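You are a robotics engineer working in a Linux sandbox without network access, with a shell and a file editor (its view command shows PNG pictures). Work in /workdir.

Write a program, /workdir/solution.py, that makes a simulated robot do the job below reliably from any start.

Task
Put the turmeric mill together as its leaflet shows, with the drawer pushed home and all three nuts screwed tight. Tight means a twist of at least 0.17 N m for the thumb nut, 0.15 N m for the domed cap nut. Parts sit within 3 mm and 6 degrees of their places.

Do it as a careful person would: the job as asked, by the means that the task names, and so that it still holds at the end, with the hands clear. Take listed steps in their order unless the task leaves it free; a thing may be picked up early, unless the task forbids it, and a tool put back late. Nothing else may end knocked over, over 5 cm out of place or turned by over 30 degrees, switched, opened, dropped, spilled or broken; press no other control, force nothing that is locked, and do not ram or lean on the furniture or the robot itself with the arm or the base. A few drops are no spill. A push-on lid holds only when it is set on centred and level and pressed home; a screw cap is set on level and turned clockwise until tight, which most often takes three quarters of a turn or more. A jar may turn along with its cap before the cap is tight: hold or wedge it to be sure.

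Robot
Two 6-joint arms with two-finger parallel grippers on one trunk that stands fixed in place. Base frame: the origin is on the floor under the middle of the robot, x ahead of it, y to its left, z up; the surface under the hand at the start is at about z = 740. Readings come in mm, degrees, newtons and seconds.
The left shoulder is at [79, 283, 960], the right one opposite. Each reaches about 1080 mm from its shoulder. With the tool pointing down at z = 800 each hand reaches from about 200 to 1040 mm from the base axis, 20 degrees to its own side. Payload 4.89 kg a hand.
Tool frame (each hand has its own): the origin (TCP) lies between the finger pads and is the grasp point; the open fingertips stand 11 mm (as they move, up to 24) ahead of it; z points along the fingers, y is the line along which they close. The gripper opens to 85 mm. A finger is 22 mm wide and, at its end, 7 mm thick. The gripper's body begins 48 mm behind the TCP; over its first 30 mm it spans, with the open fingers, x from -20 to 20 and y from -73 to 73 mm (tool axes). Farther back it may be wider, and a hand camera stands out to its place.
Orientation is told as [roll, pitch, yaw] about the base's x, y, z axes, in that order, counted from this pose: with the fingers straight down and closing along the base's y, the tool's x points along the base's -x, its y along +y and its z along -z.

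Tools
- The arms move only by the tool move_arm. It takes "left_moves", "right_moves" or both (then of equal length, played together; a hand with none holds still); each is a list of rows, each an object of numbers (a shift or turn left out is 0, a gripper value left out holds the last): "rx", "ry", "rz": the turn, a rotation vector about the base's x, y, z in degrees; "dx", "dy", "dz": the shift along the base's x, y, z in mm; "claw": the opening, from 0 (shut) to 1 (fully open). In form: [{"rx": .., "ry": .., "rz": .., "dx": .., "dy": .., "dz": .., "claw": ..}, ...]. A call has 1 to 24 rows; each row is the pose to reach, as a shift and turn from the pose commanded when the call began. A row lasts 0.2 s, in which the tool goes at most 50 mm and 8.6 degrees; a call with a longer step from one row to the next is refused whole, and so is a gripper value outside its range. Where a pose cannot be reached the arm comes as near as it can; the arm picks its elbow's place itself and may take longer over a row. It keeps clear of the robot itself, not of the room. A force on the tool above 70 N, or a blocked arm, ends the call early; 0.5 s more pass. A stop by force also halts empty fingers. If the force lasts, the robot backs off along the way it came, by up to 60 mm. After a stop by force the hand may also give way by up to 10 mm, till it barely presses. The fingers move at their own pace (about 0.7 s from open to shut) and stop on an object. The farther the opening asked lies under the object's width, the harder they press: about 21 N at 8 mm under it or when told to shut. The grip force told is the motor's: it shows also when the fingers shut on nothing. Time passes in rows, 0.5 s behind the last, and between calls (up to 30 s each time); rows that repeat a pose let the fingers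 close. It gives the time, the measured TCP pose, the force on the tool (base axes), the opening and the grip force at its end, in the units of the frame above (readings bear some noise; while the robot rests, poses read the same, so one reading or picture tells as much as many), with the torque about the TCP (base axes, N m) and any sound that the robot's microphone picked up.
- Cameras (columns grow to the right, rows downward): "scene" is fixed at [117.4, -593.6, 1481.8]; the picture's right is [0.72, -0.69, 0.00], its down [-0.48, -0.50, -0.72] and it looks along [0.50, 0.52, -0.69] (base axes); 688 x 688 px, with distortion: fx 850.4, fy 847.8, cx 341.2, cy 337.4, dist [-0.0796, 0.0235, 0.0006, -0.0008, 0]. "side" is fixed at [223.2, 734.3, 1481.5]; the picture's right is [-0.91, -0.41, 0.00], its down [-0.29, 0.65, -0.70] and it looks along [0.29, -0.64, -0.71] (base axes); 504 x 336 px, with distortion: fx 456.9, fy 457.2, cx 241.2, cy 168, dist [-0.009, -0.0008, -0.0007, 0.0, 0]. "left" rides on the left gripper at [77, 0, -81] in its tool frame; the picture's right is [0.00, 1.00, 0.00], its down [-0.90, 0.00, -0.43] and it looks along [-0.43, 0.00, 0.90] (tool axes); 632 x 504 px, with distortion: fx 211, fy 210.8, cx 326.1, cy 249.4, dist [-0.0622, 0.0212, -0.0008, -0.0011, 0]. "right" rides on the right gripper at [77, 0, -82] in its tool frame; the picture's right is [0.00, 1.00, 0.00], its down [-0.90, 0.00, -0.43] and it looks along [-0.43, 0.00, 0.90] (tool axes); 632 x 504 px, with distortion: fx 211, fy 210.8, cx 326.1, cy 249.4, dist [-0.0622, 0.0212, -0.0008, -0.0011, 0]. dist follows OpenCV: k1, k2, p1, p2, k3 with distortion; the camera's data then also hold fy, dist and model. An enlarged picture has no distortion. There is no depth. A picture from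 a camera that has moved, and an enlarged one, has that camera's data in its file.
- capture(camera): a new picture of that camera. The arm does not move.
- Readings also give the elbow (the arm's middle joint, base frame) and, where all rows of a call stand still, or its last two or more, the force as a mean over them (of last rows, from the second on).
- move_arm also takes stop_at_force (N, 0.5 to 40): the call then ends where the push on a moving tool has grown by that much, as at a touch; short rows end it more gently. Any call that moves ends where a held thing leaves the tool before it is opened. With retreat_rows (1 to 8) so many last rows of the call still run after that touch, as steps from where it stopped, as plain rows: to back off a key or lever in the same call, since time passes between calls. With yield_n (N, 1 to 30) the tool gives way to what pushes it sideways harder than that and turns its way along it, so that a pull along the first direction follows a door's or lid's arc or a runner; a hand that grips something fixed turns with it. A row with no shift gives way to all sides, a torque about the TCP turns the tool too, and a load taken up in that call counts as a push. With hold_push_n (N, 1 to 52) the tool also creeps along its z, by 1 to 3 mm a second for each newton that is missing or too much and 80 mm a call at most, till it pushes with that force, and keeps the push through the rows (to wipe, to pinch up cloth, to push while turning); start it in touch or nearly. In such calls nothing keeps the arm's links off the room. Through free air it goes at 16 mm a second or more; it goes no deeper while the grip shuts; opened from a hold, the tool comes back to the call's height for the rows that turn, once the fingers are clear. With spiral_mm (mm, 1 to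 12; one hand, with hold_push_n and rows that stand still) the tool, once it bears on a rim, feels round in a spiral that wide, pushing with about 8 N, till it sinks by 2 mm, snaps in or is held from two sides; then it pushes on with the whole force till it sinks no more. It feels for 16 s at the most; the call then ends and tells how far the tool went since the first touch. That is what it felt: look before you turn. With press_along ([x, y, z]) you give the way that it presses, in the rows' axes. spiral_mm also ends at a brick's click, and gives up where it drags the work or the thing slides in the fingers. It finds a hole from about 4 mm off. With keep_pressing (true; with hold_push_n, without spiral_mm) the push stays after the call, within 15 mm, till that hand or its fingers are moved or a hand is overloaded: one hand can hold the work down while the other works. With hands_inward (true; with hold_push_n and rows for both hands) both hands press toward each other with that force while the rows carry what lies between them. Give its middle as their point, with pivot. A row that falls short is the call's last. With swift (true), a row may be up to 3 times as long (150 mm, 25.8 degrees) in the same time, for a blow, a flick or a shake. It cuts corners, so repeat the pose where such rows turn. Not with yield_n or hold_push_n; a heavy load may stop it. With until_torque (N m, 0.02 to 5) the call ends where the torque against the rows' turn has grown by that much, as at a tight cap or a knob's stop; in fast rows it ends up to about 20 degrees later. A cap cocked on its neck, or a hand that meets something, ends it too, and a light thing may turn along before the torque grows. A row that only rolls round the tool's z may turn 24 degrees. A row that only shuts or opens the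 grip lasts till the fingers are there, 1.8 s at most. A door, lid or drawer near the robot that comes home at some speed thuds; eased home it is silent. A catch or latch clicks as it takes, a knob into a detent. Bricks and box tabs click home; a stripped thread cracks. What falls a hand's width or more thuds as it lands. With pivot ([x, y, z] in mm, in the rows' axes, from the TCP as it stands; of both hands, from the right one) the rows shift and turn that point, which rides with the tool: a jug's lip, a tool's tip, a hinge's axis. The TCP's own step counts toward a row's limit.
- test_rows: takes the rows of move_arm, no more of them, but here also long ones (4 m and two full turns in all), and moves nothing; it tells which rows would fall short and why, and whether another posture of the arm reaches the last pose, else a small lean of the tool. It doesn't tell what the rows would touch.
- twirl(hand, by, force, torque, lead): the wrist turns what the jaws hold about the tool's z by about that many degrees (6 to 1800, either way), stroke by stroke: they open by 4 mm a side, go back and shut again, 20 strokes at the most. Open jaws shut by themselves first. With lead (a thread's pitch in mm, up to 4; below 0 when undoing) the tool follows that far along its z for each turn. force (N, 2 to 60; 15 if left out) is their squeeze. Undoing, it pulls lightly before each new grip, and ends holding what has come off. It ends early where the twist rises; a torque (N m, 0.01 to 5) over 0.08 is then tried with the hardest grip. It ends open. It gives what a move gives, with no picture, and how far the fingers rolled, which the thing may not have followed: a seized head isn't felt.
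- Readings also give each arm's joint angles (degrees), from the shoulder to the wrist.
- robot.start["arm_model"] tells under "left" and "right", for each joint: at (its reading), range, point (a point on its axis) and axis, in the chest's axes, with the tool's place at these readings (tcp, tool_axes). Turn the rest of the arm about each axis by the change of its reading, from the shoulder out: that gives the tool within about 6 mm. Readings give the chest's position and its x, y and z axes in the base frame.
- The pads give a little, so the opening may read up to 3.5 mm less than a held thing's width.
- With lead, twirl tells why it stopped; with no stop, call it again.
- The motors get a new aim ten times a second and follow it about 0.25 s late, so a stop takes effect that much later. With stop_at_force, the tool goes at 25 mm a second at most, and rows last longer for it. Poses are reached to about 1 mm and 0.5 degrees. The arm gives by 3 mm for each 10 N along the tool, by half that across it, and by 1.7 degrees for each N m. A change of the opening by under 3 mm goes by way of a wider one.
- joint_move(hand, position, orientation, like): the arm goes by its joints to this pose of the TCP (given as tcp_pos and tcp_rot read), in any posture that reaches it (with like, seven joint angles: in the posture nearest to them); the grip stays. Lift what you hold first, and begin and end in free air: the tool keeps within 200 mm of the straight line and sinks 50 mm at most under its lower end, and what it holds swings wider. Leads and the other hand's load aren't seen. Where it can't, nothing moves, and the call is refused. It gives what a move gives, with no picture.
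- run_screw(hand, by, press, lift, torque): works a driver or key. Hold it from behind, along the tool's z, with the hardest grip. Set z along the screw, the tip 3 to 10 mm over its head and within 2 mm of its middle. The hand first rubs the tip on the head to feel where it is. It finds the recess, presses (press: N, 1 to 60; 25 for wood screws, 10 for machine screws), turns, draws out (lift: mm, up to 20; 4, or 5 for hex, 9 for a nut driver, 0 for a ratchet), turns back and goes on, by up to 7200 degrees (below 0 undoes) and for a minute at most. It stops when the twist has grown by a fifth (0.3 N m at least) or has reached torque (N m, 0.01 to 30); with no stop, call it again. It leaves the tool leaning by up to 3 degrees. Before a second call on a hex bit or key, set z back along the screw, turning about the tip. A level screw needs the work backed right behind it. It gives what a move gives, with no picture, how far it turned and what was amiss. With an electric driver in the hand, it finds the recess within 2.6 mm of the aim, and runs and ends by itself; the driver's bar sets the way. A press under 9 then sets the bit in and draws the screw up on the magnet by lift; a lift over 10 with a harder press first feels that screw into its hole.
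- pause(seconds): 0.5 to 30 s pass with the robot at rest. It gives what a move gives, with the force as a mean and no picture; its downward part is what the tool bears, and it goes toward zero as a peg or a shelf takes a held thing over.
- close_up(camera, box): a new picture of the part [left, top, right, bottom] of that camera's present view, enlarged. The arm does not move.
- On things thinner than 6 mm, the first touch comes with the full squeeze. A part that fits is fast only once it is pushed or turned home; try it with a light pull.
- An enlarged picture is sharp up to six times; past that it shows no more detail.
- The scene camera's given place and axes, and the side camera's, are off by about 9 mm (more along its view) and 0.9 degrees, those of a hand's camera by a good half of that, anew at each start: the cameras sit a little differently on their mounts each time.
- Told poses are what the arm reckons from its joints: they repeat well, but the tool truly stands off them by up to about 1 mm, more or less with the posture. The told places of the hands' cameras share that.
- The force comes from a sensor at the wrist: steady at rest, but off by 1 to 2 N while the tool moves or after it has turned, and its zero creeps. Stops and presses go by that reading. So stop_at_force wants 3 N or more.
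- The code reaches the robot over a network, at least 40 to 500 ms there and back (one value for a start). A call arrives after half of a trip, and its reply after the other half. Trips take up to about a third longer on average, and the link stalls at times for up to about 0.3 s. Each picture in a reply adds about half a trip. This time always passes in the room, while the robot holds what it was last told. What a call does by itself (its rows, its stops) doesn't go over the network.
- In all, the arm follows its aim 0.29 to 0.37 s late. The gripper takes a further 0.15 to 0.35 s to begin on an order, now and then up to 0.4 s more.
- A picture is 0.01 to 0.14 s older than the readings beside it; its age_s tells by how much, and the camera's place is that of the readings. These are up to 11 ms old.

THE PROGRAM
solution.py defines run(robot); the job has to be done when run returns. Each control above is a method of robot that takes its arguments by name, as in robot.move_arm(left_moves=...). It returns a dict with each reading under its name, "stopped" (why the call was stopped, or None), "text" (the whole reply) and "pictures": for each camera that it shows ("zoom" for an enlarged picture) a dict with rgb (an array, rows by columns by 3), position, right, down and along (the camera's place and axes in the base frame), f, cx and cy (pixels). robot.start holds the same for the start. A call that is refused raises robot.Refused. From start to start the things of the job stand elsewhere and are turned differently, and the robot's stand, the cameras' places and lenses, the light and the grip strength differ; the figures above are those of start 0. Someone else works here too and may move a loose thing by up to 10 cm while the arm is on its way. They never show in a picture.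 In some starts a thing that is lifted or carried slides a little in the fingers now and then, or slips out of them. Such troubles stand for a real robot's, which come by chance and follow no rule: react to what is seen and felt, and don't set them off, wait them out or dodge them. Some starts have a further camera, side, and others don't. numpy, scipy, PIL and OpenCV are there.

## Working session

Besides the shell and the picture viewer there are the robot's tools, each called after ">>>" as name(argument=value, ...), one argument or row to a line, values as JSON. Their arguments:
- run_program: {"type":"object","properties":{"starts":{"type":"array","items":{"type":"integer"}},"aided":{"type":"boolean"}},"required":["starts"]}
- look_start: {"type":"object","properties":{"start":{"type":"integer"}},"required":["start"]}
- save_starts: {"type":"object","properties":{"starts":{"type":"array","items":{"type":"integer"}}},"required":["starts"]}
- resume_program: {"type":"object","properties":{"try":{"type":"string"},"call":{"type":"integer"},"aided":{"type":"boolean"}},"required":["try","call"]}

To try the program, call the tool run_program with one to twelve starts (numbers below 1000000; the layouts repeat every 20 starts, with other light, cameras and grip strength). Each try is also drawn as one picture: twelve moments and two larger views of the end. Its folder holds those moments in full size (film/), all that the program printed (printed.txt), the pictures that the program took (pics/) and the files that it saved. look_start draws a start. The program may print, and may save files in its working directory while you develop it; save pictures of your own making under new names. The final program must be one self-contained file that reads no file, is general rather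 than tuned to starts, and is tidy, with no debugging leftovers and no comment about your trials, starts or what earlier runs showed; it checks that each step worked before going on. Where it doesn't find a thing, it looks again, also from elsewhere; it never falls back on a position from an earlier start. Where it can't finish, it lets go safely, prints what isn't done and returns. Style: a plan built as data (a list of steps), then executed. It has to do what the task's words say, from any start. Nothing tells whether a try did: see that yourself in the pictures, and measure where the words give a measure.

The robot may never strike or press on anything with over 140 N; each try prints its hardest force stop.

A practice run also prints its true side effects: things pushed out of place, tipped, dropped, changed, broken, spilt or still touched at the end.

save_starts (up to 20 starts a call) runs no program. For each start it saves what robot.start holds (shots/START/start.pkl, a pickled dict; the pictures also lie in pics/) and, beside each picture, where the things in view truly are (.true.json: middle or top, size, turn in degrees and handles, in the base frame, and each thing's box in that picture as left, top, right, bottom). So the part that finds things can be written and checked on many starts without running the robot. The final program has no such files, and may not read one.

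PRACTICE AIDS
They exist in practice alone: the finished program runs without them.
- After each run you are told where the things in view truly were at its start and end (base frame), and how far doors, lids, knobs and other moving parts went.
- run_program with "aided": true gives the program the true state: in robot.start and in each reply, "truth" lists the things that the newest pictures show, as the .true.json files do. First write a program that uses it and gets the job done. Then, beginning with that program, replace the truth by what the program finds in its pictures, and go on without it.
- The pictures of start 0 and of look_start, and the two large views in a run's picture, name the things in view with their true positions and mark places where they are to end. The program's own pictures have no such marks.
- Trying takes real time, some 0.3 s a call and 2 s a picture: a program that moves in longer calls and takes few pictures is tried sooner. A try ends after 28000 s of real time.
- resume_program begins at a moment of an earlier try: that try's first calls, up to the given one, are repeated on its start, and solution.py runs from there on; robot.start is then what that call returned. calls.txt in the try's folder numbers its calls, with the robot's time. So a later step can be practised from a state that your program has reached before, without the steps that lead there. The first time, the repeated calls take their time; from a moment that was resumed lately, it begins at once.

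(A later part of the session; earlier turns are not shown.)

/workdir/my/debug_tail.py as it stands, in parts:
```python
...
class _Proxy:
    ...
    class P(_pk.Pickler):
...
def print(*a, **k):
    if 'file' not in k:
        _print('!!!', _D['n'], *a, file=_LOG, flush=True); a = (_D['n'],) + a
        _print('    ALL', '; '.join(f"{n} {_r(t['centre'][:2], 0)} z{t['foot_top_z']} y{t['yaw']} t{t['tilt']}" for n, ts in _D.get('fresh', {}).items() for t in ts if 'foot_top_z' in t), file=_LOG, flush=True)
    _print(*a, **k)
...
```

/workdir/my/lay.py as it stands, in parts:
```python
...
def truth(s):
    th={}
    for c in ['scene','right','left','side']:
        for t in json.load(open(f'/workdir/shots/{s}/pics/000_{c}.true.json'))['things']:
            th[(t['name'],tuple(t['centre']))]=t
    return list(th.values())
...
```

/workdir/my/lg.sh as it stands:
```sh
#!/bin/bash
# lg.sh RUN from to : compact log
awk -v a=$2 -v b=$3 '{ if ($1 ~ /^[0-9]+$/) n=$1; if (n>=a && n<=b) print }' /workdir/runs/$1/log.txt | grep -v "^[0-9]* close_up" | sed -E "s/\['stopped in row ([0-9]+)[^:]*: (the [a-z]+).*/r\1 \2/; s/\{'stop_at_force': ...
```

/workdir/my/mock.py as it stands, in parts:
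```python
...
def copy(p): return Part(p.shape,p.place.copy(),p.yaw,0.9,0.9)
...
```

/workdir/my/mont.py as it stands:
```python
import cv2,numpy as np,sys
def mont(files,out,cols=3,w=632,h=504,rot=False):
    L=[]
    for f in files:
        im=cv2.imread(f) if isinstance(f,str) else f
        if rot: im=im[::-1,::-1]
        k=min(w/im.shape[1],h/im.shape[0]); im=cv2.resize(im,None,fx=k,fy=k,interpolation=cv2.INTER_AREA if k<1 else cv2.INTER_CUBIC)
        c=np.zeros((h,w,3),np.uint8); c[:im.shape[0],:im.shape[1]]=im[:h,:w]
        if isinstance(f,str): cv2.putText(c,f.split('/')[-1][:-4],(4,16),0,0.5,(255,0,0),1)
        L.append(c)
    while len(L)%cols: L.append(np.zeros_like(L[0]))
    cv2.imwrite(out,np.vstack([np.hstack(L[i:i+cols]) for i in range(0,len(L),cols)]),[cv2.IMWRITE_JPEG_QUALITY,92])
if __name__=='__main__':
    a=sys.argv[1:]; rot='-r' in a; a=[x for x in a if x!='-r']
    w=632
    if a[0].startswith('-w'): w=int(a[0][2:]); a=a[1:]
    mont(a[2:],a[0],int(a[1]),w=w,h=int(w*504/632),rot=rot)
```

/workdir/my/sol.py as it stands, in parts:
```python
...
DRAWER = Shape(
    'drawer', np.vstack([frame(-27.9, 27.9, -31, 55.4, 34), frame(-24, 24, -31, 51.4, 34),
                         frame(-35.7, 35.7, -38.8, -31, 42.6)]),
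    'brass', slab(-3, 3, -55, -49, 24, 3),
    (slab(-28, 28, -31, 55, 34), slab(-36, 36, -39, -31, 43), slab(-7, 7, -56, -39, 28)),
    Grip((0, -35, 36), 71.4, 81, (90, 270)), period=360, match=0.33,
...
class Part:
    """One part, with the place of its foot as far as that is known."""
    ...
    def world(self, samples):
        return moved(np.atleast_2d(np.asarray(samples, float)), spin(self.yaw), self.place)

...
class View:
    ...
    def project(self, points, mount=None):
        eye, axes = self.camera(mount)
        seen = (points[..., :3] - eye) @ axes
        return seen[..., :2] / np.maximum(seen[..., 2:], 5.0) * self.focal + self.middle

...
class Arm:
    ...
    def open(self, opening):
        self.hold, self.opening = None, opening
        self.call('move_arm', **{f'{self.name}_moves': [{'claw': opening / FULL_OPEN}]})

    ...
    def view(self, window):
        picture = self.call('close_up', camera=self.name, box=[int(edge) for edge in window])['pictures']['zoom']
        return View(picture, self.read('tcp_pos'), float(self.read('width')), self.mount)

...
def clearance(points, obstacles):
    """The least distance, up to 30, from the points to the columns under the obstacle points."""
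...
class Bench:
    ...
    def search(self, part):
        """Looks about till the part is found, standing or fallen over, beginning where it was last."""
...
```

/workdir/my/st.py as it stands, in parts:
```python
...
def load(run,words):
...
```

```bash
cd /workdir/my; bash lg.sh 029_start205 100 112 200 | grep -v "ALL"; echo ...; grep -n "second thumb" /workdir/runs/029_start205/log.txt | head -2; bash lg.sh 029_start205 180 205 200 | grep -v "ALL"
```

```text
100 219.5 r move<pick<fetch 16 sf5 [527.0,-208.6,769.2] [-0.1,0.1,-49.7] F [-0.3,0.3,0.0] T [-0.04,-0.06,0.02] w 40.5 0.1 
101 221.0 r shut<pick<fetch 1 [526.9,-208.5,769.4] [-0.1,0.1,-49.7] F [-0.7,0.8,0.4] T [-0.1,-0.05,0.02] w 24.0 26.7 
102 224.9 r move<travel<_staged 16 [586.3,119.8,873.2] [0.0,-0.2,3.5] F [0.1,-0.6,-1.4] T [0.11,0.01,0.01] w 24.0 26.4 
 held ERR [0.3,-0.2,0.0] yaw 0.0 tilt 1
103 226.5 r open<_staged<insert 1 [586.3,120.2,873.2] [-0.1,-0.2,3.5] F [0.0,-0.5,-1.2] T [0.1,-0.02,0.0] w 40.0 0.0 
104 228.1 r move<take_back<insert 4 [583.5,160.1,912.0] [-0.1,-0.2,3.5] F [0.2,-0.7,-1.3] T [0.14,0.0,0.04] w 50.0 0.0 
105 231.0 r move<take_back<insert 11 sf4 [584.1,159.9,857.6] [-0.1,-0.1,3.5] F [-0.2,0.0,0.1] T [-0.01,-0.01,0.0] w 50.0 0.0 
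106 232.8 r shut<take_back<insert 1 [584.0,159.9,857.9] [-0.1,-0.2,3.5] F [-0.1,0.1,1.0] T [-0.06,0.0,-0.01] w 0.0 16.7 
!!! 106 Could not screw the first thumb nut tight: STAGED DROP (40,0).
107 234.1 r open<recover 1 [583.9,159.9,856.7] [-0.1,-0.1,3.5] F [-0.1,0.1,-0.3] T [-0.02,0.0,-0.01] w 10.0 0.1 
108 235.7 r move<recover 4 [584.0,159.9,980.0] [-0.1,-0.2,3.5] F [0.2,0.4,-0.2] T [-0.09,0.05,-0.01] w 10.0 0.1 
109 239.6 r move<travel<park 16 [449.7,-469.9,1039.7] [0.3,0.1,0.0] F [0.1,0.3,-0.2] T [-0.04,0.05,-0.01] w 10.0 0.2 
110 242.4 l move<travel<more_views 10 [640.8,159.0,1039.5] [0.0,0.1,0.0] F [0.0,0.1,4.9] T [-0.03,0.07,0.24] w 85.2 0.1 
 find_part thumb nut -> None
112 246.4 l move<travel<inspect 14 [861.9,452.8,860.4] [0.1,0.0,-45.0] F [-0.9,-0.7,2.7] T [0.06,-0.11,0.14] w 85.2 0.1 
...
377:### screw the second thumb nut tight @call 208 clock 422.9 cpu 26
525:!!! 315 Could not screw the second thumb nut tight: the thumb nut could not be taken.
180 380.9 l roll<tighten<traced 5 [583.0,160.4,850.5] [0.1,-0.3,3.8] F [0.3,0.3,0.3] T [-0.02,0.05,-0.01] w 33.2 0.1 
 T b nut -89 z823 t0 | b nut -127 z818 t0
181 383.1 l roll<tighten<traced 5 ut0.09 [583.5,160.3,850.3] [-0.1,-0.3,-86.8] F [3.4,-0.9,-3.4] T [-0.02,0.03,-0.15] w 24.0 26.8 
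 T b nut -180 z823 t0 | b nut -127 z818 t0
182 385.2 l roll<tighten<traced 5 [583.1,160.2,850.7] [0.3,-0.1,3.6] F [-0.4,-0.5,-0.4] T [0.07,-0.06,0.0] w 32.8 0.0 
 T b nut -179 z823 t0 | b nut -127 z818 t0
183 387.4 l roll<tighten<traced 5 ut0.09 [583.4,160.3,850.6] [0.1,-0.1,-86.4] F [4.2,-0.3,-3.1] T [-0.1,0.07,-0.15] w 23.2 26.4 
 T b nut 91 z822 t0 | b nut -127 z818 t0
184 389.5 l roll<tighten<traced 5 [583.2,160.4,850.8] [0.3,-0.2,3.8] F [0.3,1.2,-0.1] T [-0.18,0.05,0.0] w 33.2 0.1 
 T b nut 91 z822 t0 | b nut -127 z818 t0
185 392.0 l roll<tighten<traced 5 ut0.09 [583.3,160.1,850.6] [0.3,-0.5,-86.3] F [4.8,-2.4,-3.6] T [0.16,0.01,-0.13] w 24.0 27.0 
 T b nut 1 z822 t0 | b nut -127 z818 t0
186 394.6 l roll<tighten<traced 5 [582.3,160.4,850.5] [0.1,-0.3,3.8] F [-0.1,-1.2,-0.3] T [0.16,-0.02,0.02] w 32.8 0.1 
 T b nut 1 z822 t0 | b nut -127 z818 t0
187 396.7 l roll<tighten<traced 5 ut0.09 [583.1,160.9,850.3] [0.1,-0.2,-86.3] F [2.0,3.4,-3.3] T [-0.06,0.06,-0.11] w 23.2 26.4 
 T b nut -88 z822 t0 | b nut -127 z818 t0
188 398.9 l roll<tighten<traced 5 [583.2,160.6,850.9] [0.2,-0.3,3.8] F [0.8,-0.3,0.9] T [0.05,0.1,-0.01] w 33.2 0.2 
 T b nut -88 z822 t0 | b nut -127 z818 t0
189 400.5 l roll<tighten<traced 5 ut0.09 [582.6,160.1,851.0] [-0.1,-0.3,-1.2] F [0.4,-0.2,-0.1] T [-0.09,-0.08,-0.05] w 24.0 26.8 STOP r3 the torque
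 T b nut -86 z822 t0 | b nut -127 z818 t0
190 401.7 l roll<tighten<traced 0 {'seconds': 0.5} [582.6,160.1,851.0] [-0.1,-0.3,-1.0] F [0.0,-0.8,-0.6] T [-0.05,-0.15,-0.04] w 24.0 26.7 
 T b nut -86 z822 t0 | b nut -127 z818 t0
190 401.7 r roll<tighten<traced 0 {'seconds': 0.5} [450.1,-469.8,1039.9] [0.2,0.1,0.0] F [0.0,0.6,0.0] T [-0.08,0.0,-0.01] w 10.0 0.0 
 T b nut -86 z822 t0 | b nut -127 z818 t0
191 403.2 l roll<tighten<traced 2 [582.5,160.1,851.0] [0.0,-0.2,3.3] F [-1.2,0.0,-0.4] T [-0.02,-0.12,0.01] w 32.8 0.0 
 T b nut -86 z822 t0 | b nut -127 z818 t0
192 404.4 l twist<wrench<tighten 0 {'seconds': 0.5} [582.5,160.1,851.0] [-0.1,-0.3,3.2] F [-1.1,-0.1,-0.8] T [0.0,-0.12,0.02] w 32.8 0.1 
192 404.4 r twist<wrench<tighten 0 {'seconds': 0.5} [450.1,-469.8,1039.9] [0.2,0.1,0.0] F [-0.2,0.3,0.0] T [-0.04,-0.04,0.0] w 10.0 0.0 
193 405.6 l twist<wrench<tighten 0 {'seconds': 0.5} [582.5,160.1,851.0] [-0.1,-0.2,3.2] F [-1.1,0.1,-0.7] T [-0.03,-0.13,0.01] w 32.8 0.1 
193 405.6 r twist<wrench<tighten 0 {'seconds': 0.5} [450.1,-469.8,1039.9] [0.2,0.1,0.0] F [0.0,0.4,0.0] T [-0.06,-0.01,0.0] w 10.0 0.0 
194 407.3 l roll<wrench<tighten 2 [582.8,160.1,851.1] [-0.2,-0.4,-0.2] F [1.7,-1.7,0.9] T [0.02,-0.16,0.06] w 24.0 26.3 
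 T b nut -89 z822 t0 | b nut -127 z818 t0
195 408.5 l roll<wrench<tighten 2 [582.8,160.1,851.1] [-0.1,-0.5,-4.4] F [2.9,-2.1,1.0] T [0.06,-0.23,0.06] w 24.0 26.7 
 T b nut -93 z822 t0 | b nut -127 z818 t0
196 409.6 l roll<wrench<tighten 2 [582.7,160.2,851.1] [-0.1,-0.5,-8.3] F [2.0,-1.7,1.2] T [0.03,-0.2,0.08] w 24.0 27.6 
 T b nut -97 z822 t0 | b nut -127 z818 t0
197 410.8 l roll<wrench<tighten 2 [582.7,160.2,851.0] [-0.1,-0.2,-12.5] F [1.7,-0.4,1.4] T [-0.08,-0.16,0.07] w 24.0 26.9 
 T b nut -98 z822 t0 | b nut -127 z818 t0
198 412.0 l roll<wrench<tighten 2 [582.5,160.3,851.0] [0.0,-0.2,-16.5] F [-0.7,-0.2,-0.8] T [0.02,-0.12,0.04] w 23.5 26.8 
 T b nut -98 z822 t0 | b nut -127 z818 t0
199 413.1 l roll<wrench<tighten 2 [582.5,160.3,851.0] [0.0,-0.2,-20.3] F [-1.2,0.4,-1.1] T [-0.06,-0.19,0.01] w 23.5 27.3 
 T b nut -98 z822 t0 | b nut -127 z818 t0
200 414.3 l roll<wrench<tighten 2 [582.5,160.4,851.0] [0.0,-0.2,-24.5] F [-0.6,0.4,-1.5] T [-0.03,-0.1,0.02] w 23.2 26.9 
 T b nut -99 z822 t0 | b nut -127 z818 t0
201 415.4 l roll<wrench<tighten 2 [582.5,160.5,851.0] [0.1,-0.1,-28.1] F [-1.3,-0.1,-0.9] T [0.05,-0.12,0.07] w 22.8 27.2 
 T b nut -100 z822 t0 | b nut -127 z818 t0
202 416.6 l roll<wrench<tighten 2 [582.5,160.5,851.0] [0.1,-0.1,-32.2] F [-0.9,0.2,-1.7] T [-0.04,-0.11,0.12] w 22.8 26.5 
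 T b nut -104 z822 t0 | b nut -127 z818 t0
203 417.8 l roll<wrench<tighten 2 [582.6,160.6,850.9] [0.1,-0.1,-36.0] F [-1.0,0.1,-2.4] T [-0.01,-0.16,0.19] w 22.8 26.5 
 T b nut -107 z822 t0 | b nut -127 z818 t0
204 419.1 l open<wrench<tighten 1 [582.6,160.5,850.9] [0.1,-0.2,-36.7] F [-0.9,0.7,-2.1] T [-0.08,-0.14,-0.08] w 33.2 0.0 
205 420.3 l twist<wrench<tighten 0 {'seconds': 0.5} [582.6,160.5,850.9] [0.1,-0.2,-36.7] F [-1.0,0.8,-1.8] T [-0.1,-0.16,-0.08] w 33.2 0.0 
205 420.3 r twist<wrench<tighten 0 {'seconds': 0.5} [450.1,-469.8,1039.9] [0.2,0.1,0.0] F [0.0,0.3,-0.2] T [-0.07,0.01,0.01] w 10.0 0.1 
```

```bash
cd /workdir/my; bash lg.sh 029_start203 94 240 170 | grep "find_\|measure\|!!!\|shut\|STOP\|let_go" | cut -c1-150 | head -70
```

```text
94 207.1 r shut<take_back<insert 1 [668.3,-109.0,897.7] [0.1,0.2,172.0] F [0.3,0.4,0.3] T [-0.07,0.05,0.02] w 0.0 11.7 
!!! 94 Could not stand the burr shaft in it: STAGED DROP (35,-25).
 find_part burr shaft -> None
 find_resting view 100 burr shaft -> tilt None None
 find_resting view 102 burr shaft -> tilt None None
 find_resting view 104 burr shaft -> tilt None None
 find_resting view 107 burr shaft -> tilt 95.3 burr shaft [607.3,-156.9,817.9] yaw 402.2 score 0.49 ERR [-28.7,-18.9,-0.1] yaw 148.2 tilt 0
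 measure burr shaft [614.4,-161.5,817.9] yaw 402.2 score 0.34 ERR [-21.6,-23.5,-0.1] yaw 148.2 tilt 0 moved [7.1,-4.7,0.0] 0.0
 measure burr shaft [612.1,-155.4,817.9] yaw 404.3 score 0.34 ERR [-23.9,-17.4,-0.1] yaw 150.3 tilt 0 moved [-2.3,6.1,0.0] 2.0
 measure burr shaft [620.3,-151.8,817.9] yaw 411.7 score 0.31 ERR [-15.7,-13.8,-0.1] yaw 157.7 tilt 0 moved [8.2,3.6,0.0] 7.4
 measure burr shaft [622.6,-153.9,817.9] yaw 419.3 score 0.38 ERR [-13.4,-15.9,-0.1] yaw 165.3 tilt 0 moved [2.3,-2.1,0.0] 7.6
117 248.5 r move<pick<fetch 16 sf5 [624.3,-151.5,899.1] [-0.3,-31.7,-120.6] F [0.9,-0.8,1.4] T [0.17,0.08,-0.06] w 39.9 0.1 STOP r7 the force
 measure burr shaft [626.0,-158.7,817.9] yaw 426.1 score 0.46 ERR [-10.0,-20.7,-0.1] yaw 172.1 tilt 0 moved [3.4,-4.8,0.0] 6.8
122 254.0 r move<pick<fetch 15 sf5 [627.4,-156.4,900.9] [0.3,-31.7,-114.2] F [0.6,-0.1,1.4] T [0.07,0.08,-0.05] w 39.9 0.0 STOP r6 the force
 measure burr shaft [632.9,-154.2,817.9] yaw 422.1 score 0.26 ERR [-3.1,-16.2,-0.1] yaw 168.1 tilt 0 moved [7.0,4.5,0.0] -4.0
 find_part burr shaft -> None
 find_resting view 129 burr shaft -> tilt None None
 find_resting view 131 burr shaft -> tilt None None
 find_resting view 134 burr shaft -> tilt None None
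 find_resting view 137 burr shaft -> tilt 95.3 burr shaft [608.0,-156.1,817.9] yaw 402.1 score 0.50 ERR [-28.0,-18.1,-0.1] yaw 148.1 tilt 0
 measure burr shaft [612.5,-162.7,817.9] yaw 408.7 score 0.28 ERR [-23.5,-24.7,-0.1] yaw 154.7 tilt 0 moved [4.5,-6.6,0.0] 6.6
 find_part burr shaft -> None
 find_resting view 143 burr shaft -> tilt None None
 find_resting view 145 burr shaft -> tilt None None
 find_resting view 148 burr shaft -> tilt None None
 find_resting view 151 burr shaft -> tilt 95.3 burr shaft [733.6,-108.0,817.9] yaw 75.9 score 0.36 ERR [97.6,30.0,-0.1] yaw -178.1 tilt 0
 measure burr shaft [735.8,-105.5,817.9] yaw 76.4 score 0.37 ERR [99.8,32.5,-0.1] yaw -177.6 tilt 0 moved [2.2,2.5,0.0] 0.5
156 325.0 r shut<pick<fetch 1 [736.5,-102.7,846.7] [0.4,-31.8,-103.7] F [0.0,0.6,-0.2] T [-0.07,0.02,0.0] w 0.0 17.1 
 measure burr shaft [733.2,-104.3,817.9] yaw 73.5 score 0.31 ERR [97.2,33.7,-0.1] yaw 179.5 tilt 0 moved [-2.6,1.2,0.0] -2.9
163 335.5 r shut<pick<fetch 1 [734.4,-101.5,847.1] [-0.1,-31.9,-106.6] F [-0.2,0.0,0.1] T [0.01,-0.03,0.03] w 0.0 16.7 
 measure burr shaft [736.4,-103.8,817.9] yaw 76.9 score 0.34 ERR [100.4,34.2,-0.1] yaw -177.1 tilt 0 moved [3.3,0.5,0.0] 3.5
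170 347.8 r shut<pick<make_room 1 [736.6,-103.6,845.8] [0.1,0.1,-102.8] F [0.4,0.0,0.0] T [0.01,0.06,0.01] w 0.0 17.1 
 measure burr shaft [736.2,-103.3,817.9] yaw 77.1 score 0.35 ERR [100.2,34.7,-0.1] yaw -176.9 tilt 0 moved [-0.3,0.5,0.0] 0.1
177 359.2 r shut<pick<make_room 1 [736.4,-103.4,845.6] [-0.3,-0.2,-103.3] F [0.0,0.1,0.7] T [-0.01,-0.02,0.02] w 0.0 16.5 
 measure burr shaft [735.8,-108.3,817.9] yaw 76.8 score 0.31 ERR [99.8,29.7,-0.1] yaw -177.2 tilt 0 moved [-0.4,-4.9,0.0] -0.3
184 371.6 r shut<pick<make_room 1 [734.8,-112.5,847.7] [-0.1,29.8,-103.5] F [-0.2,-0.1,0.4] T [-0.03,-0.02,-0.01] w 0.0 17.1 
 measure burr shaft [737.2,-101.3,817.9] yaw 76.8 score 0.38 ERR [101.2,36.7,-0.1] yaw -177.2 tilt 0 moved [1.4,7.0,0.0] 0.0
 measure burr shaft [737.3,-100.3,817.9] yaw 76.8 score 0.32 ERR [101.3,37.7,-0.1] yaw -177.2 tilt 0 moved [0.2,0.9,0.0] -0.1
193 386.5 r shut<pick<make_room 1 [742.3,-78.8,845.0] [0.1,0.0,-103.1] F [0.5,-0.4,0.4] T [0.06,0.07,0.01] w 0.0 16.6 
!!! 195 Could not stand the burr shaft in it: the burr shaft could not be taken.
 measure burr shaft [736.1,-106.5,817.9] yaw 76.9 score 0.35 ERR [100.1,31.5,-0.1] yaw -177.1 tilt 0 moved [-1.2,-6.1,0.0] 0.1
 measure burr shaft [736.3,-105.6,817.9] yaw 76.9 score 0.32 ERR [100.3,32.4,-0.1] yaw -177.1 tilt 0 moved [0.2,0.9,0.0] 0.0
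204 404.0 r shut<pick<make_room 1 [741.4,-85.8,846.8] [-0.3,11.8,-103.2] F [0.4,0.6,1.0] T [-0.11,0.07,0.02] w 0.0 17.2 
 measure burr shaft [735.9,-107.5,817.9] yaw 76.8 score 0.32 ERR [99.9,30.5,-0.1] yaw -177.2 tilt 0 moved [-0.4,-1.9,0.0] -0.1
211 415.7 r shut<pick<make_room 1 [739.5,-90.1,847.1] [-0.1,29.9,-103.2] F [-0.8,-0.4,0.3] T [0.03,-0.1,-0.03] w 0.0 17.0 
 measure burr shaft [736.0,-108.0,817.9] yaw 76.9 score 0.36 ERR [100.0,30.0,-0.1] yaw -177.1 tilt 0 moved [0.1,-0.6,0.0] 0.1
218 427.7 r shut<pick<make_room 1 [745.9,-64.9,845.8] [0.1,0.0,-103.3] F [-0.4,0.2,0.1] T [-0.01,-0.06,0.0] w 0.0 16.9 
 measure burr shaft [737.0,-102.5,817.9] yaw 76.9 score 0.39 ERR [101.0,35.5,-0.1] yaw -177.1 tilt 0 moved [1.0,5.5,0.0] 0.1
225 439.5 r shut<pick<make_room 1 [746.0,-64.3,847.2] [-0.4,30.2,-102.9] F [0.1,0.3,0.8] T [-0.1,0.02,0.03] w 0.0 16.6 
 measure burr shaft [738.0,-105.3,817.9] yaw 78.1 score 0.36 ERR [102.0,32.7,-0.1] yaw -175.9 tilt 0 moved [1.0,-2.8,0.0] 1.2
232 451.9 r shut<pick<make_room 1 [737.9,-105.2,845.4] [-0.1,0.2,-131.5] F [-0.1,0.6,-0.1] T [-0.1,-0.01,0.0] w 0.0 16.9 
 measure burr shaft [736.6,-108.8,817.9] yaw 77.2 score 0.34 ERR [100.6,29.2,-0.1] yaw -176.8 tilt 0 moved [-1.3,-3.5,0.0] -0.9
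239 464.3 r shut<pick<make_room 1 [734.1,-112.0,847.7] [-0.2,30.1,-133.1] F [0.1,-0.2,0.3] T [0.01,0.02,0.02] w 0.0 17.1 
```

```bash
cd /workdir/my; grep -h "find_resting" /workdir/runs/029_start20*/log.txt | grep -v "None None" | wc -l; for s in 200 201 202 203 204 205 206 207 208 209; do echo == $s; grep "find_resting" /workdir/runs/029_start$s/log.txt | grep -v "None None" | sed -E 's/ +find_resting view//; s/-> tilt//; s/, /,/g' | awk '{$3=$3};1' | cut -c1-140 | head -7; done; bash lg.sh 029_start205 112 128 170 | grep "find_\|measure\|!!!\|shut\|STOP\|let_go"; bash lg.sh 029_start205 208 260 170 | grep "find_\|measure\|!!!\|shut\|STOP\|let_go" | head -20
```

```text
92
== 200
40 drawer 0.0 drawer [512.0,188.5,740.3] yaw 359.1 score 0.80 ERR [4.0,0.5,0.3] yaw 0.1 tilt 0
96 ring burr 90 ring burr [789.8,-178.9,740.3] yaw 177.9 score 0.32 ERR [221.8,-163.9,-58.7] yaw 133.9 tilt 20
125 ring burr 0.0 ring burr [567.7,-8.8,817.4] yaw -0.0 score 0.58 ERR [-0.3,6.2,18.4] yaw 0.0 tilt 20
139 ring burr 0.0 ring burr [567.8,-8.6,817.4] yaw 0.0 score 0.57 ERR [-0.2,6.4,18.4] yaw 0.0 tilt 20
152 ring burr 0.0 ring burr [567.8,-8.5,817.4] yaw 0.0 score 0.57 ERR [-0.2,6.5,18.4] yaw 0.0 tilt 20
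165 ring burr 0.0 ring burr [567.6,-8.5,817.4] yaw -0.0 score 0.58 ERR [-0.4,6.5,18.4] yaw 0.0 tilt 20
172 ring burr 90 ring burr [803.9,-292.0,740.5] yaw 267.9 score 0.40 ERR [235.9,-277.0,-58.5] yaw -136.1 tilt 20
== 201
78 ring burr 0.0 ring burr [606.0,-121.3,817.7] yaw -0.0 score 0.73 ERR [4.0,7.7,15.7] yaw 0.0 tilt 36
125 ring burr 0.0 ring burr [604.3,5.8,740.6] yaw 0.0 score 0.97 ERR [0.3,0.8,0.6] yaw 0.0 tilt 0
361 collar 0.0 collar [610.0,-259.3,740.6] yaw -0.0 score 0.90 ERR [0.0,0.7,0.6] yaw 0.0 tilt 0
== 202
94 burr shaft 0.0 burr shaft [509.9,-74.3,740.7] yaw -0.0 score 0.71 ERR [-0.1,-0.3,0.7] yaw 0.0 tilt 0
239 thumb nut 0.0 thumb nut [444.6,-309.1,740.6] yaw -0.0 score 0.95 ERR [0.6,-0.1,0.6] yaw 0.0 tilt 0
359 crank 0.0 crank [796.2,-134.1,740.6] yaw 282.9 score 0.93 ERR [0.9,0.4,0.6] yaw -0.1 tilt 0
== 203
107 burr shaft 95.3 burr shaft [607.3,-156.9,817.9] yaw 402.2 score 0.49 ERR [-28.7,-18.9,-0.1] yaw 148.2 tilt 0
137 burr shaft 95.3 burr shaft [608.0,-156.1,817.9] yaw 402.1 score 0.50 ERR [-28.0,-18.1,-0.1] yaw 148.1 tilt 0
151 burr shaft 95.3 burr shaft [733.6,-108.0,817.9] yaw 75.9 score 0.36 ERR [97.6,30.0,-0.1] yaw -178.1 tilt 0
261 burr shaft 95.3 burr shaft [609.5,-159.3,817.9] yaw 220.3 score 0.68 ERR [-26.5,-21.3,-0.1] yaw -33.7 tilt 0
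276 burr shaft 0.0 burr shaft [635.3,-137.5,817.9] yaw 0.0 score 0.79 ERR [0.3,0.5,-0.1] yaw 0.0 tilt 0
323 thumb nut 90 thumb nut [873.3,-313.0,740.8] yaw 359.3 score 0.51 ERR [323.3,24.0,0.8] yaw 20.3 tilt 0
350 thumb nut 180 thumb nut [614.7,-75.8,817.9] yaw 176.9 score 0.84 ERR [-0.3,0.2,-0.1] yaw -92.1 tilt 180
== 204
127 hopper 0.0 hopper [654.5,-45.0,817.2] yaw 138.7 score 0.48 ERR [0.5,1.0,14.2] yaw 3.7 tilt 15
422 cap nut 90 cap nut [695.5,-180.5,740.1] yaw 269.3 score 0.96 ERR [0.5,1.5,0.1] yaw -89.7 tilt 90
442 cap nut 0.0 cap nut [650.8,-210.9,740.1] yaw -0.0 score 0.86 ERR [0.8,0.1,0.1] yaw 0.0 tilt 0
== 205
118 thumb nut 0.0 thumb nut [586.3,120.8,817.6] yaw -0.0 score 1.00 ERR [0.3,-0.2,-0.4] yaw 0.0 tilt 0
231 thumb nut 90 thumb nut [613.8,233.7,817.6] yaw -22.3 score 0.35 ERR [30.8,73.7,-4.4] yaw 84.7 tilt 0
242 thumb nut 0.0 thumb nut [588.2,120.1,817.6] yaw 0.0 score 1.00 ERR [0.2,0.1,-0.4] yaw 0.0 tilt 0
250 thumb nut 90 thumb nut [614.8,235.8,817.6] yaw -19.7 score 0.36 ERR [31.8,75.8,-4.4] yaw 87.3 tilt 0
261 thumb nut 0.0 thumb nut [588.1,119.9,817.6] yaw -0.0 score 1.00 ERR [0.1,-0.1,-0.4] yaw 0.0 tilt 0
269 thumb nut 90 thumb nut [613.4,233.6,817.6] yaw -5.8 score 0.32 ERR [30.4,73.6,-4.4] yaw 101.2 tilt 0
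280 thumb nut 0.0 thumb nut [588.1,120.1,817.6] yaw -0.0 score 1.00 ERR [0.1,0.1,-0.4] yaw 0.0 tilt 0
== 206
118 thumb nut 0.0 thumb nut [581.0,-75.8,817.4] yaw 0.0 score 1.00 ERR [-0.0,-0.8,-0.6] yaw 0.0 tilt 0
322 collar 0.0 collar [486.6,-326.3,740.3] yaw -0.0 score 0.94 ERR [-0.4,-0.3,0.3] yaw 0.0 tilt 0
== 207
36 drawer 0.0 drawer [574.3,212.6,739.6] yaw 357.4 score 0.88 ERR [4.3,0.6,-0.4] yaw 0.4 tilt 0
73 ring burr 0.0 ring burr [549.4,179.5,739.6] yaw 0.0 score 1.00 ERR [0.4,-0.5,-0.4] yaw 0.0 tilt 0
117 hopper 0.0 hopper [594.4,-157.0,739.4] yaw 143.0 score 0.94 ERR [-0.6,-1.0,-0.6] yaw 0.0 tilt 0
392 cap nut 150 cap nut [753.6,37.7,739.6] yaw 1.5 score 0.81 ERR [-1.4,-1.3,5.6] yaw -27.5 tilt 146
463 cap nut 150 cap nut [689.7,21.5,739.6] yaw 276.3 score 0.39 ERR [-0.3,0.5,4.6] yaw -20.7 tilt 157
484 cap nut 0.0 cap nut [671.1,219.8,739.6] yaw 0.0 score 0.87 ERR [1.1,-0.2,-0.4] yaw 0.0 tilt 0
== 208
108 thumb nut 180 thumb nut [634.4,77.4,817.1] yaw 318.2 score 0.83 ERR [0.4,0.4,-0.9] yaw -144.8 tilt 180
123 thumb nut 180 thumb nut [630.4,153.8,740.4] yaw 208.9 score 0.98 ERR [0.4,-0.2,0.4] yaw 62.9 tilt 180
136 thumb nut 180 thumb nut [631.2,193.3,740.4] yaw 77.0 score 1.00
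157 thumb nut 0.0 thumb nut [630.7,193.6,740.4] yaw 0.0 score 1.00 ERR [-0.3,0.6,0.4] yaw 0.0 tilt 0
347 collar 0.0 collar [628.4,332.9,740.4] yaw 0.0 score 0.95 ERR [0.4,-0.1,0.4] yaw 0.0 tilt 0
386 crank 79 crank [636.9,166.5,740.0] yaw 357.3 score 0.97 ERR [4.9,-38.5,5.0] yaw 90.3 tilt 79
411 crank 0.0 crank [591.4,210.4,740.4] yaw 46.3 score 0.88 ERR [0.2,0.1,0.4] yaw 0.3 tilt 0
== 209
85 burr shaft 95.3 burr shaft [524.9,-57.6,817.0] yaw 274.3 score 0.40 ERR [117.9,14.4,23.0] yaw 1.3 tilt 105
99 burr shaft 95.3 burr shaft [524.8,-57.5,817.0] yaw 274.3 score 0.40 ERR [117.8,14.5,23.0] yaw 1.3 tilt 105
113 burr shaft 95.3 burr shaft [524.8,-57.6,817.0] yaw 274.4 score 0.40 ERR [117.8,14.4,23.0] yaw 1.4 tilt 105
127 burr shaft 95.3 burr shaft [525.0,-57.4,817.0] yaw 274.4 score 0.41 ERR [118.0,14.6,23.0] yaw 1.4 tilt 105
141 burr shaft 95.3 burr shaft [524.6,-57.5,817.0] yaw 274.3 score 0.40 ERR [117.6,14.5,23.0] yaw 1.3 tilt 105
155 burr shaft 95.3 burr shaft [525.0,-57.8,817.0] yaw 274.3 score 0.40 ERR [118.0,14.2,23.0] yaw 1.3 tilt 105
169 burr shaft 0.0 burr shaft [409.3,-87.4,817.0] yaw -0.0 score 0.33 ERR [2.3,-15.4,23.0] yaw 0.0 tilt 105
 find_resting view 113 thumb nut -> tilt None None
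 find_resting view 116 thumb nut -> tilt None None
 find_resting view 118 thumb nut -> tilt 0.0 thumb nut [586.3,120.8,817.6] yaw -0.0 score 1.00 ERR [0.3,-0.2,-0.4] yaw 0.0 tilt 0
 measure thumb nut [817.7,59.5,740.5] yaw 0.0 score 0.96 ERR [-0.3,0.5,0.5] yaw 0.0 tilt 0 moved [0.4,-1.4,0.0] 0.0
123 263.5 l shut<pick<fetch 1 [817.3,60.0,769.2] [0.0,-0.1,-40.1] F [-0.3,0.5,0.4] T [-0.08,-0.03,-0.01] w 24.0 26.6 
 measure thumb nut [583.4,160.0,844.1] yaw 43.5 score 0.95 ERR [-0.6,-0.0,1.1] yaw 0.0 tilt 0 moved [-0.4,-0.0,0.0] -0.0
 measure box [643.1,108.2,740.5] yaw -86.5 score 0.35 ERR [0.1,1.2,0.5] yaw -0.5 tilt 0 moved [-0.2,0.7,0.0] 0.0
127 271.7 l move<lower<_staged 10 sf4 [583.6,160.3,862.7] [0.2,0.1,3.5] F [0.3,0.8,-1.4] T [-0.1,0.04,-0.01] w 24.0 26.6 STOP r9 the force
 measure thumb nut [583.4,160.1,822.5] yaw 0.0 score 0.88 ERR [0.4,0.1,0.5] yaw 0.0 tilt 0 moved [0.8,-0.5,0.0] 0.0
 measure thumb nut [588.4,120.2,817.6] yaw 0.0 score 0.90 ERR [0.4,0.2,-0.4] yaw 0.0 tilt 0 moved [2.1,-0.6,0.0] 0.0
213 432.8 l move<pick<make_room 16 sf5 [588.5,120.1,858.7] [0.2,-0.1,-19.8] F [0.0,-0.6,-0.1] T [0.0,0.01,0.0] w 40.0 0.2 STOP r15 the force
 measure thumb nut [588.4,120.2,817.6] yaw 0.0 score 0.81 ERR [0.4,0.2,-0.4] yaw 0.0 tilt 0 moved [0.0,0.0,0.0] -0.0
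218 442.8 l move<pick<make_room 16 sf5 [588.2,119.9,854.4] [0.0,0.1,0.0] F [0.7,0.9,0.8] T [-0.13,0.16,0.01] w 40.0 0.3 STOP r16 the force
 measure thumb nut [588.6,120.0,817.6] yaw -0.0 score 0.88 ERR [0.6,0.0,-0.4] yaw 0.0 tilt 0 moved [0.2,-0.2,0.0] -0.0
223 451.8 l move<pick<make_room 16 sf5 [588.4,120.0,891.9] [0.4,0.0,-39.9] F [-0.1,0.1,0.7] T [-0.02,-0.11,0.0] w 40.5 0.3 STOP r9 the force
 measure thumb nut [588.7,120.0,817.6] yaw -0.0 score 0.18 ERR [0.7,-0.0,-0.4] yaw 0.0 tilt 0 moved [0.1,-0.0,0.0] -0.0
 find_part thumb nut -> None
 find_resting view 231 thumb nut -> tilt 90 thumb nut [613.8,233.7,817.6] yaw -22.3 score 0.35 ERR [30.8,73.7,-4.4] yaw 84.7 tilt 0
 measure thumb nut [621.2,234.1,817.6] yaw -0.2 score 0.00 ERR [38.2,74.1,-4.4] yaw 106.8 tilt 0 moved [7.4,0.4,0.0] 22.1
 find_part thumb nut -> None
 find_resting view 237 thumb nut -> tilt None None
 find_resting view 240 thumb nut -> tilt None None
 find_resting view 242 thumb nut -> tilt 0.0 thumb nut [588.2,120.1,817.6] yaw 0.0 score 1.00 ERR [0.2,0.1,-0.4] yaw 0.0 tilt 0
 measure thumb nut [588.5,120.1,817.6] yaw 0.0 score 0.18 ERR [0.5,0.1,-0.4] yaw 0.0 tilt 0 moved [0.3,-0.1,0.0] 0.0
 find_part thumb nut -> None
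 find_resting view 250 thumb nut -> tilt 90 thumb nut [614.8,235.8,817.6] yaw -19.7 score 0.36 ERR [31.8,75.8,-4.4] yaw 87.3 tilt 0
 measure thumb nut [621.4,232.6,817.6] yaw 2.5 score 0.00 ERR [38.4,72.6,-4.4] yaw 109.5 tilt 0 moved [6.6,-3.2,0.0] 22.2
 find_part thumb nut -> None
```

```bash
cd /workdir/my; cat > t_cl.py <<'E'
import glob,re,pickle,io,numpy as np,sol
from sol import *
class D:
    def __setstate__(s,d): s.__dict__.update(d)
class U(pickle.Unpickler):
    def persistent_load(s,k):
        if k.startswith('class '): return type(k[6:],(D,),{})
        return None
    def find_class(s,m,n):
        try: return super().find_class(m,n)
        except Exception: return type(n,(D,),{})
for f in sorted(glob.glob('/workdir/runs/0[23]*/log.txt')):
    run=f.split('/')[-2]; st=glob.glob(f[:-7]+'state_*slide_the_drawer_in.pkl')
    if not st: continue
    job=U(open(st[0],'rb')).load(); seen=set()
    for l in open(f):
        m=re.search(r'find_resting view (\d+) (.*?) -> tilt (\S+) .*?\[(.*?)\] yaw (\S+) score (\S+) ?(.*)',l)
        if not m or float(m[3])==0: continue
        p=np.array(eval(m[4])); c=clearance(p[None],job.clutter); k=tuple(np.round(p[:2]/15))
        if p[2]<800 and (c<25 or float(m[6])<.6) and k not in seen: print(run,m[1],m[2],m[3],m[6],f'clutter {c:.0f}',m[7][:28]); seen.add(k)
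E
python3 t_cl.py; python3 rd.py -w400 a.jpg 4 029_start200:42,47,96 029_start207:36 029_start203:107,323 029_start209:85 029_start205:226; grep -B14 -m1 "caught on the box" /workdir/runs/029_start20[34]/log.txt | grep "held\|measure" | cut -c1-170
```

```text
028_start83 103 ring burr 90 0.34 clutter 5 ERR [227.1, -205.4, -58.1] y
028_start83 135 ring burr 90 0.48 clutter 4 ERR [233.9, 179.7, -58.7] ya
028_start83 153 ring burr 90 0.51 clutter 5 ERR [152.9, 444.4, -58.7] ya
028_start83 171 ring burr 90 0.52 clutter 6 ERR [175.6, 443.7, -58.7] ya
029_start200 96 ring burr 90 0.32 clutter 1 ERR [221.8, -163.9, -58.7] y
029_start200 172 ring burr 90 0.40 clutter 4 ERR [235.9, -277.0, -58.5] y
029_start203 323 thumb nut 90 0.51 clutter 4 ERR [323.3, 24.0, 0.8] yaw 2
029_start207 392 cap nut 150 0.81 clutter 17 ERR [-1.4, -1.3, 5.6] yaw -2
029_start207 463 cap nut 150 0.39 clutter 30 ERR [-0.3, 0.5, 4.6] yaw -20
/workdir/runs/029_start203/log.txt-      held ERR [-0.5, -0.1, 0.6] yaw 1.3 tilt 0
/workdir/runs/029_start203/log.txt-      held ERR [0.3, 1.0, 0.8] yaw 1.2 tilt 0
/workdir/runs/029_start203/log.txt-    measure drawer [668.9, -110.8, 860.8] yaw -102.9 score 0.14 ERR [0.9, 0.2, 0.8] yaw 1.1 tilt 0 moved [0.6, -0.7, 0.0] -0.0
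/workdir/runs/029_start203/log.txt-    measure box [668.0, -109.6, 740.7] yaw -102.8 score 0.74 ERR [-0.0, 0.4, 0.7] yaw 0.2 tilt 0 moved [0.4, -0.0, 0.0] 0.1
/workdir/runs/029_start203/log.txt-      held ERR [0.8, -0.6, 1.2] yaw 1.8 tilt 0
/workdir/runs/029_start203/log.txt-      held ERR [1.1, -0.6, 0.6] yaw 1.3 tilt 0
/workdir/runs/029_start203/log.txt-      held ERR [0.6, -0.0, 0.7] yaw 1.4 tilt 0
/workdir/runs/029_start203/log.txt-      held ERR [1.3, -0.7, 1.0] yaw 1.9 tilt 0
/workdir/runs/029_start204/log.txt-      held ERR [-0.8, -0.2, -0.0] yaw 2.2 tilt 0
/workdir/runs/029_start204/log.txt-      held ERR [-0.3, 1.1, -0.0] yaw 1.8 tilt 0
/workdir/runs/029_start204/log.txt-    measure drawer [664.4, -31.1, 860.0] yaw -88.3 score 0.12 ERR [0.4, 0.9, -0.0] yaw 1.7 tilt 0 moved [0.6, -0.1, 0.0] -0.0
/workdir/runs/029_start204/log.txt-    measure box [663.1, -30.9, 740.1] yaw -88.4 score 0.69 ERR [0.1, -0.9, 0.1] yaw -0.4 tilt 0 moved [-0.5, -0.3, 0.0] -0.1
/workdir/runs/029_start204/log.txt-      held ERR [0.4, 0.3, 0.1] yaw 1.8 tilt 0
/workdir/runs/029_start204/log.txt-      held ERR [0.5, 1.2, -0.1] yaw 1.8 tilt 0
/workdir/runs/029_start204/log.txt-      held ERR [1.0, 0.6, 0.1] yaw 1.9 tilt 0
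/workdir/runs/029_start204/log.txt-      held ERR [-0.0, 1.2, -0.6] yaw 1.8 tilt 0
```

View /workdir/my/a.jpg

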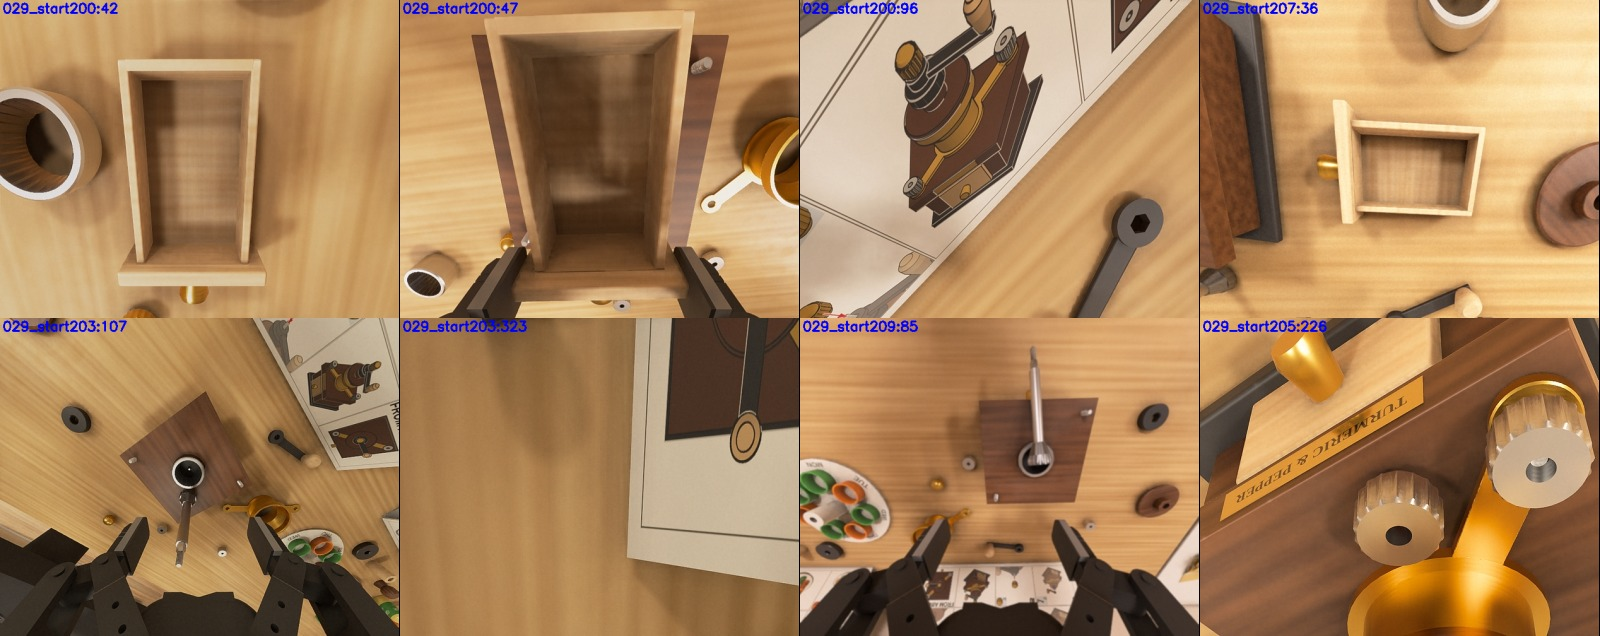

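```bash
cd /workdir/runs; grep -h '!!!' 02[348]_*/log.txt | sed -E 's/^!!! [0-9]+ //' | grep -v "83" | sort | uniq -c | sort -rn | head -30; for s in 203 204; do grep -m1 -B24 "caught on the box" 029_start$s/log.txt | grep "measure drawer\|shut\|held" | head -4 | cut -c1-190; done
```

```text
     31 The mill is put together.
      6 Could not set the ring burr in: the ring burr has slipped out of the fingers.
      5 Could not slide the drawer in: the drawer has slipped out of the fingers.
      3 Could not slide the drawer in: the drawer is out of reach.
      3 Could not slide the drawer in: the drawer has slid in the fingers.
      3 Could not slide the drawer in: the drawer caught on the box.
      3 Could not set the ring burr in: the ring burr has slid in the fingers.
      3 Could not set the ring burr in: the ring burr could not be taken.
      3 Could not set the hopper on its studs: the hopper is nowhere to be seen.
      3 Could not screw the first thumb nut tight: the thumb nut has slipped out of the fingers.
      3 Could not screw the cap nut tight: the cap nut is nowhere to be seen.
      3 Could not put the crank on: the crank has slipped out of the fingers.
      3 Could not put the crank on: the crank could not be taken.
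      2 Could not set the hopper on its studs: the hopper has slipped out of the fingers.
      2 Could not screw the second thumb nut tight: the thumb nut has slipped out of the fingers.
      2 Could not screw the cap nut tight: the cap nut has slipped out of the fingers.
      2 Could not screw the cap nut tight: the cap nut did not go in.
      2 Could not put the lid on: the lid has slipped out of the fingers.
      2 Could not put the collar on: the collar has slipped out of the fingers.
      1 Not done: slide the drawer in; push the drawer home; set the ring burr in; stand the burr shaft in it; set the hopper on its studs; screw the first thumb nut tight; screw the second thumb nut tight; put the lid on; put the collar on; put the crank on; screw the cap nut tight; point the crank as the leaflet shows.
      1 Not done: set the ring burr in; stand the burr shaft in it; set the hopper on its studs; screw the first thumb nut tight; screw the second thumb nut tight; put the lid on; put the collar on; put the crank on; screw the cap nut tight; point the crank as the leaflet shows.
      1 Not done: set the hopper on its studs; screw the first thumb nut tight; screw the second thumb nut tight; put the lid on; put the collar on; put the crank on; screw the cap nut tight; point the crank as the leaflet shows.
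      1 Not done: screw the cap nut tight; point the crank as the leaflet shows.
      1 Not done: put the crank on; screw the cap nut tight; point the crank as the leaflet shows.
      1 Could not slide the drawer in: the cap nut has slipped out of the fingers.
      1 Could not set the ring burr in: the ring burr did not go in.
      1 Could not screw the second thumb nut tight: the thumb nut has slid in the fingers.
      1 Could not screw the first thumb nut tight: the thumb nut has slid in the fingers.
      1 Could not screw the cap nut tight: the cap nut has slid in the fingers.
      1 Could not put the collar on: the collar has slid in the fingers.
    measure drawer [706.0, 60.9, 740.7] yaw 166.6 score 0.80 ERR [3.0, -2.1, 0.7] yaw -0.4 tilt 0 moved [2.7, -2.0, 0.0] -0.0
39 83.5 l shut<pick<fetch<insert_drawer 1  [714.4, 94.7, 776.7] [-0.1, -0.1, 76.5] F [0.3, 0.4, 0.1] T [-0.06, 0.02, 0.0] w 71.8 20.3  
      held ERR [-0.5, -0.1, 0.6] yaw 1.3 tilt 0
      held ERR [0.3, 1.0, 0.8] yaw 1.2 tilt 0
    measure drawer [545.4, 272.8, 740.1] yaw 164.1 score 0.85 ERR [3.4, -2.2, 0.1] yaw 0.1 tilt 0 moved [0.1, -0.3, 0.0] 0.0
48 103.5 l shut<pick<fetch<insert_drawer 1  [555.4, 306.3, 776.1] [-0.4, 0.0, 74.2] F [-0.4, 1.1, -0.4] T [-0.14, -0.05, -0.01] w 72.0 29.8  
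      held ERR [-0.8, -0.2, -0.0] yaw 2.2 tilt 0
      held ERR [-0.3, 1.1, -0.0] yaw 1.8 tilt 0
```

```bash
cd /workdir/my; cat > t_dr.py <<'E'
import rd,sol,cv2,numpy as np
from sol import *
from mont import mont
L=[]
for run,c,p,y in (('029_start200',42,[511.8,188.5,740.3],359.0),('029_start207',36,[574.3,212.6,739.6],357.4),('029_start203',36,[706.0,60.9,740.7],166.6),('029_start204',45,[545.4,272.8,740.1],164.1)):
    v=rd.view(run,c); im=v.rgb[:,:,::-1].copy(); P=Part(DRAWER,np.array(p),y)
    for q in v.project(P.world(DRAWER.edges)): cv2.circle(im,tuple(np.round(q).astype(int)),1,(0,0,255),-1)
    t=v.truth['mill drawer'][0]; print(run,t['centre'],t['yaw'],t['size'],t['tilt'],v.mount.round(2))
    L.append(im)
mont(L,'a.jpg',2,w=632,h=504)
E
python3 t_dr.py
```

```text
029_start200 [508.0, 188.0, 761.0] -1.0 [72.0, 112.0, 43.0] 0 [-8.4   0.99 11.96 -0.07 -0.1   0.05]
029_start207 [570.0, 212.0, 761.0] -3.0 [72.0, 112.0, 43.0] 0 [-0.67  7.56 -5.07 -0.11  0.04  0.16]
029_start203 [703.0, 63.0, 761.0] 167.0 [72.0, 112.0, 43.0] 0 [  1.59   2.76 -11.8   -0.04  -0.28  -0.65]
029_start204 [542.0, 275.0, 761.0] 164.0 [72.0, 112.0, 43.0] 0 [-1.04  2.03  4.94  0.45  0.33  0.27]
```

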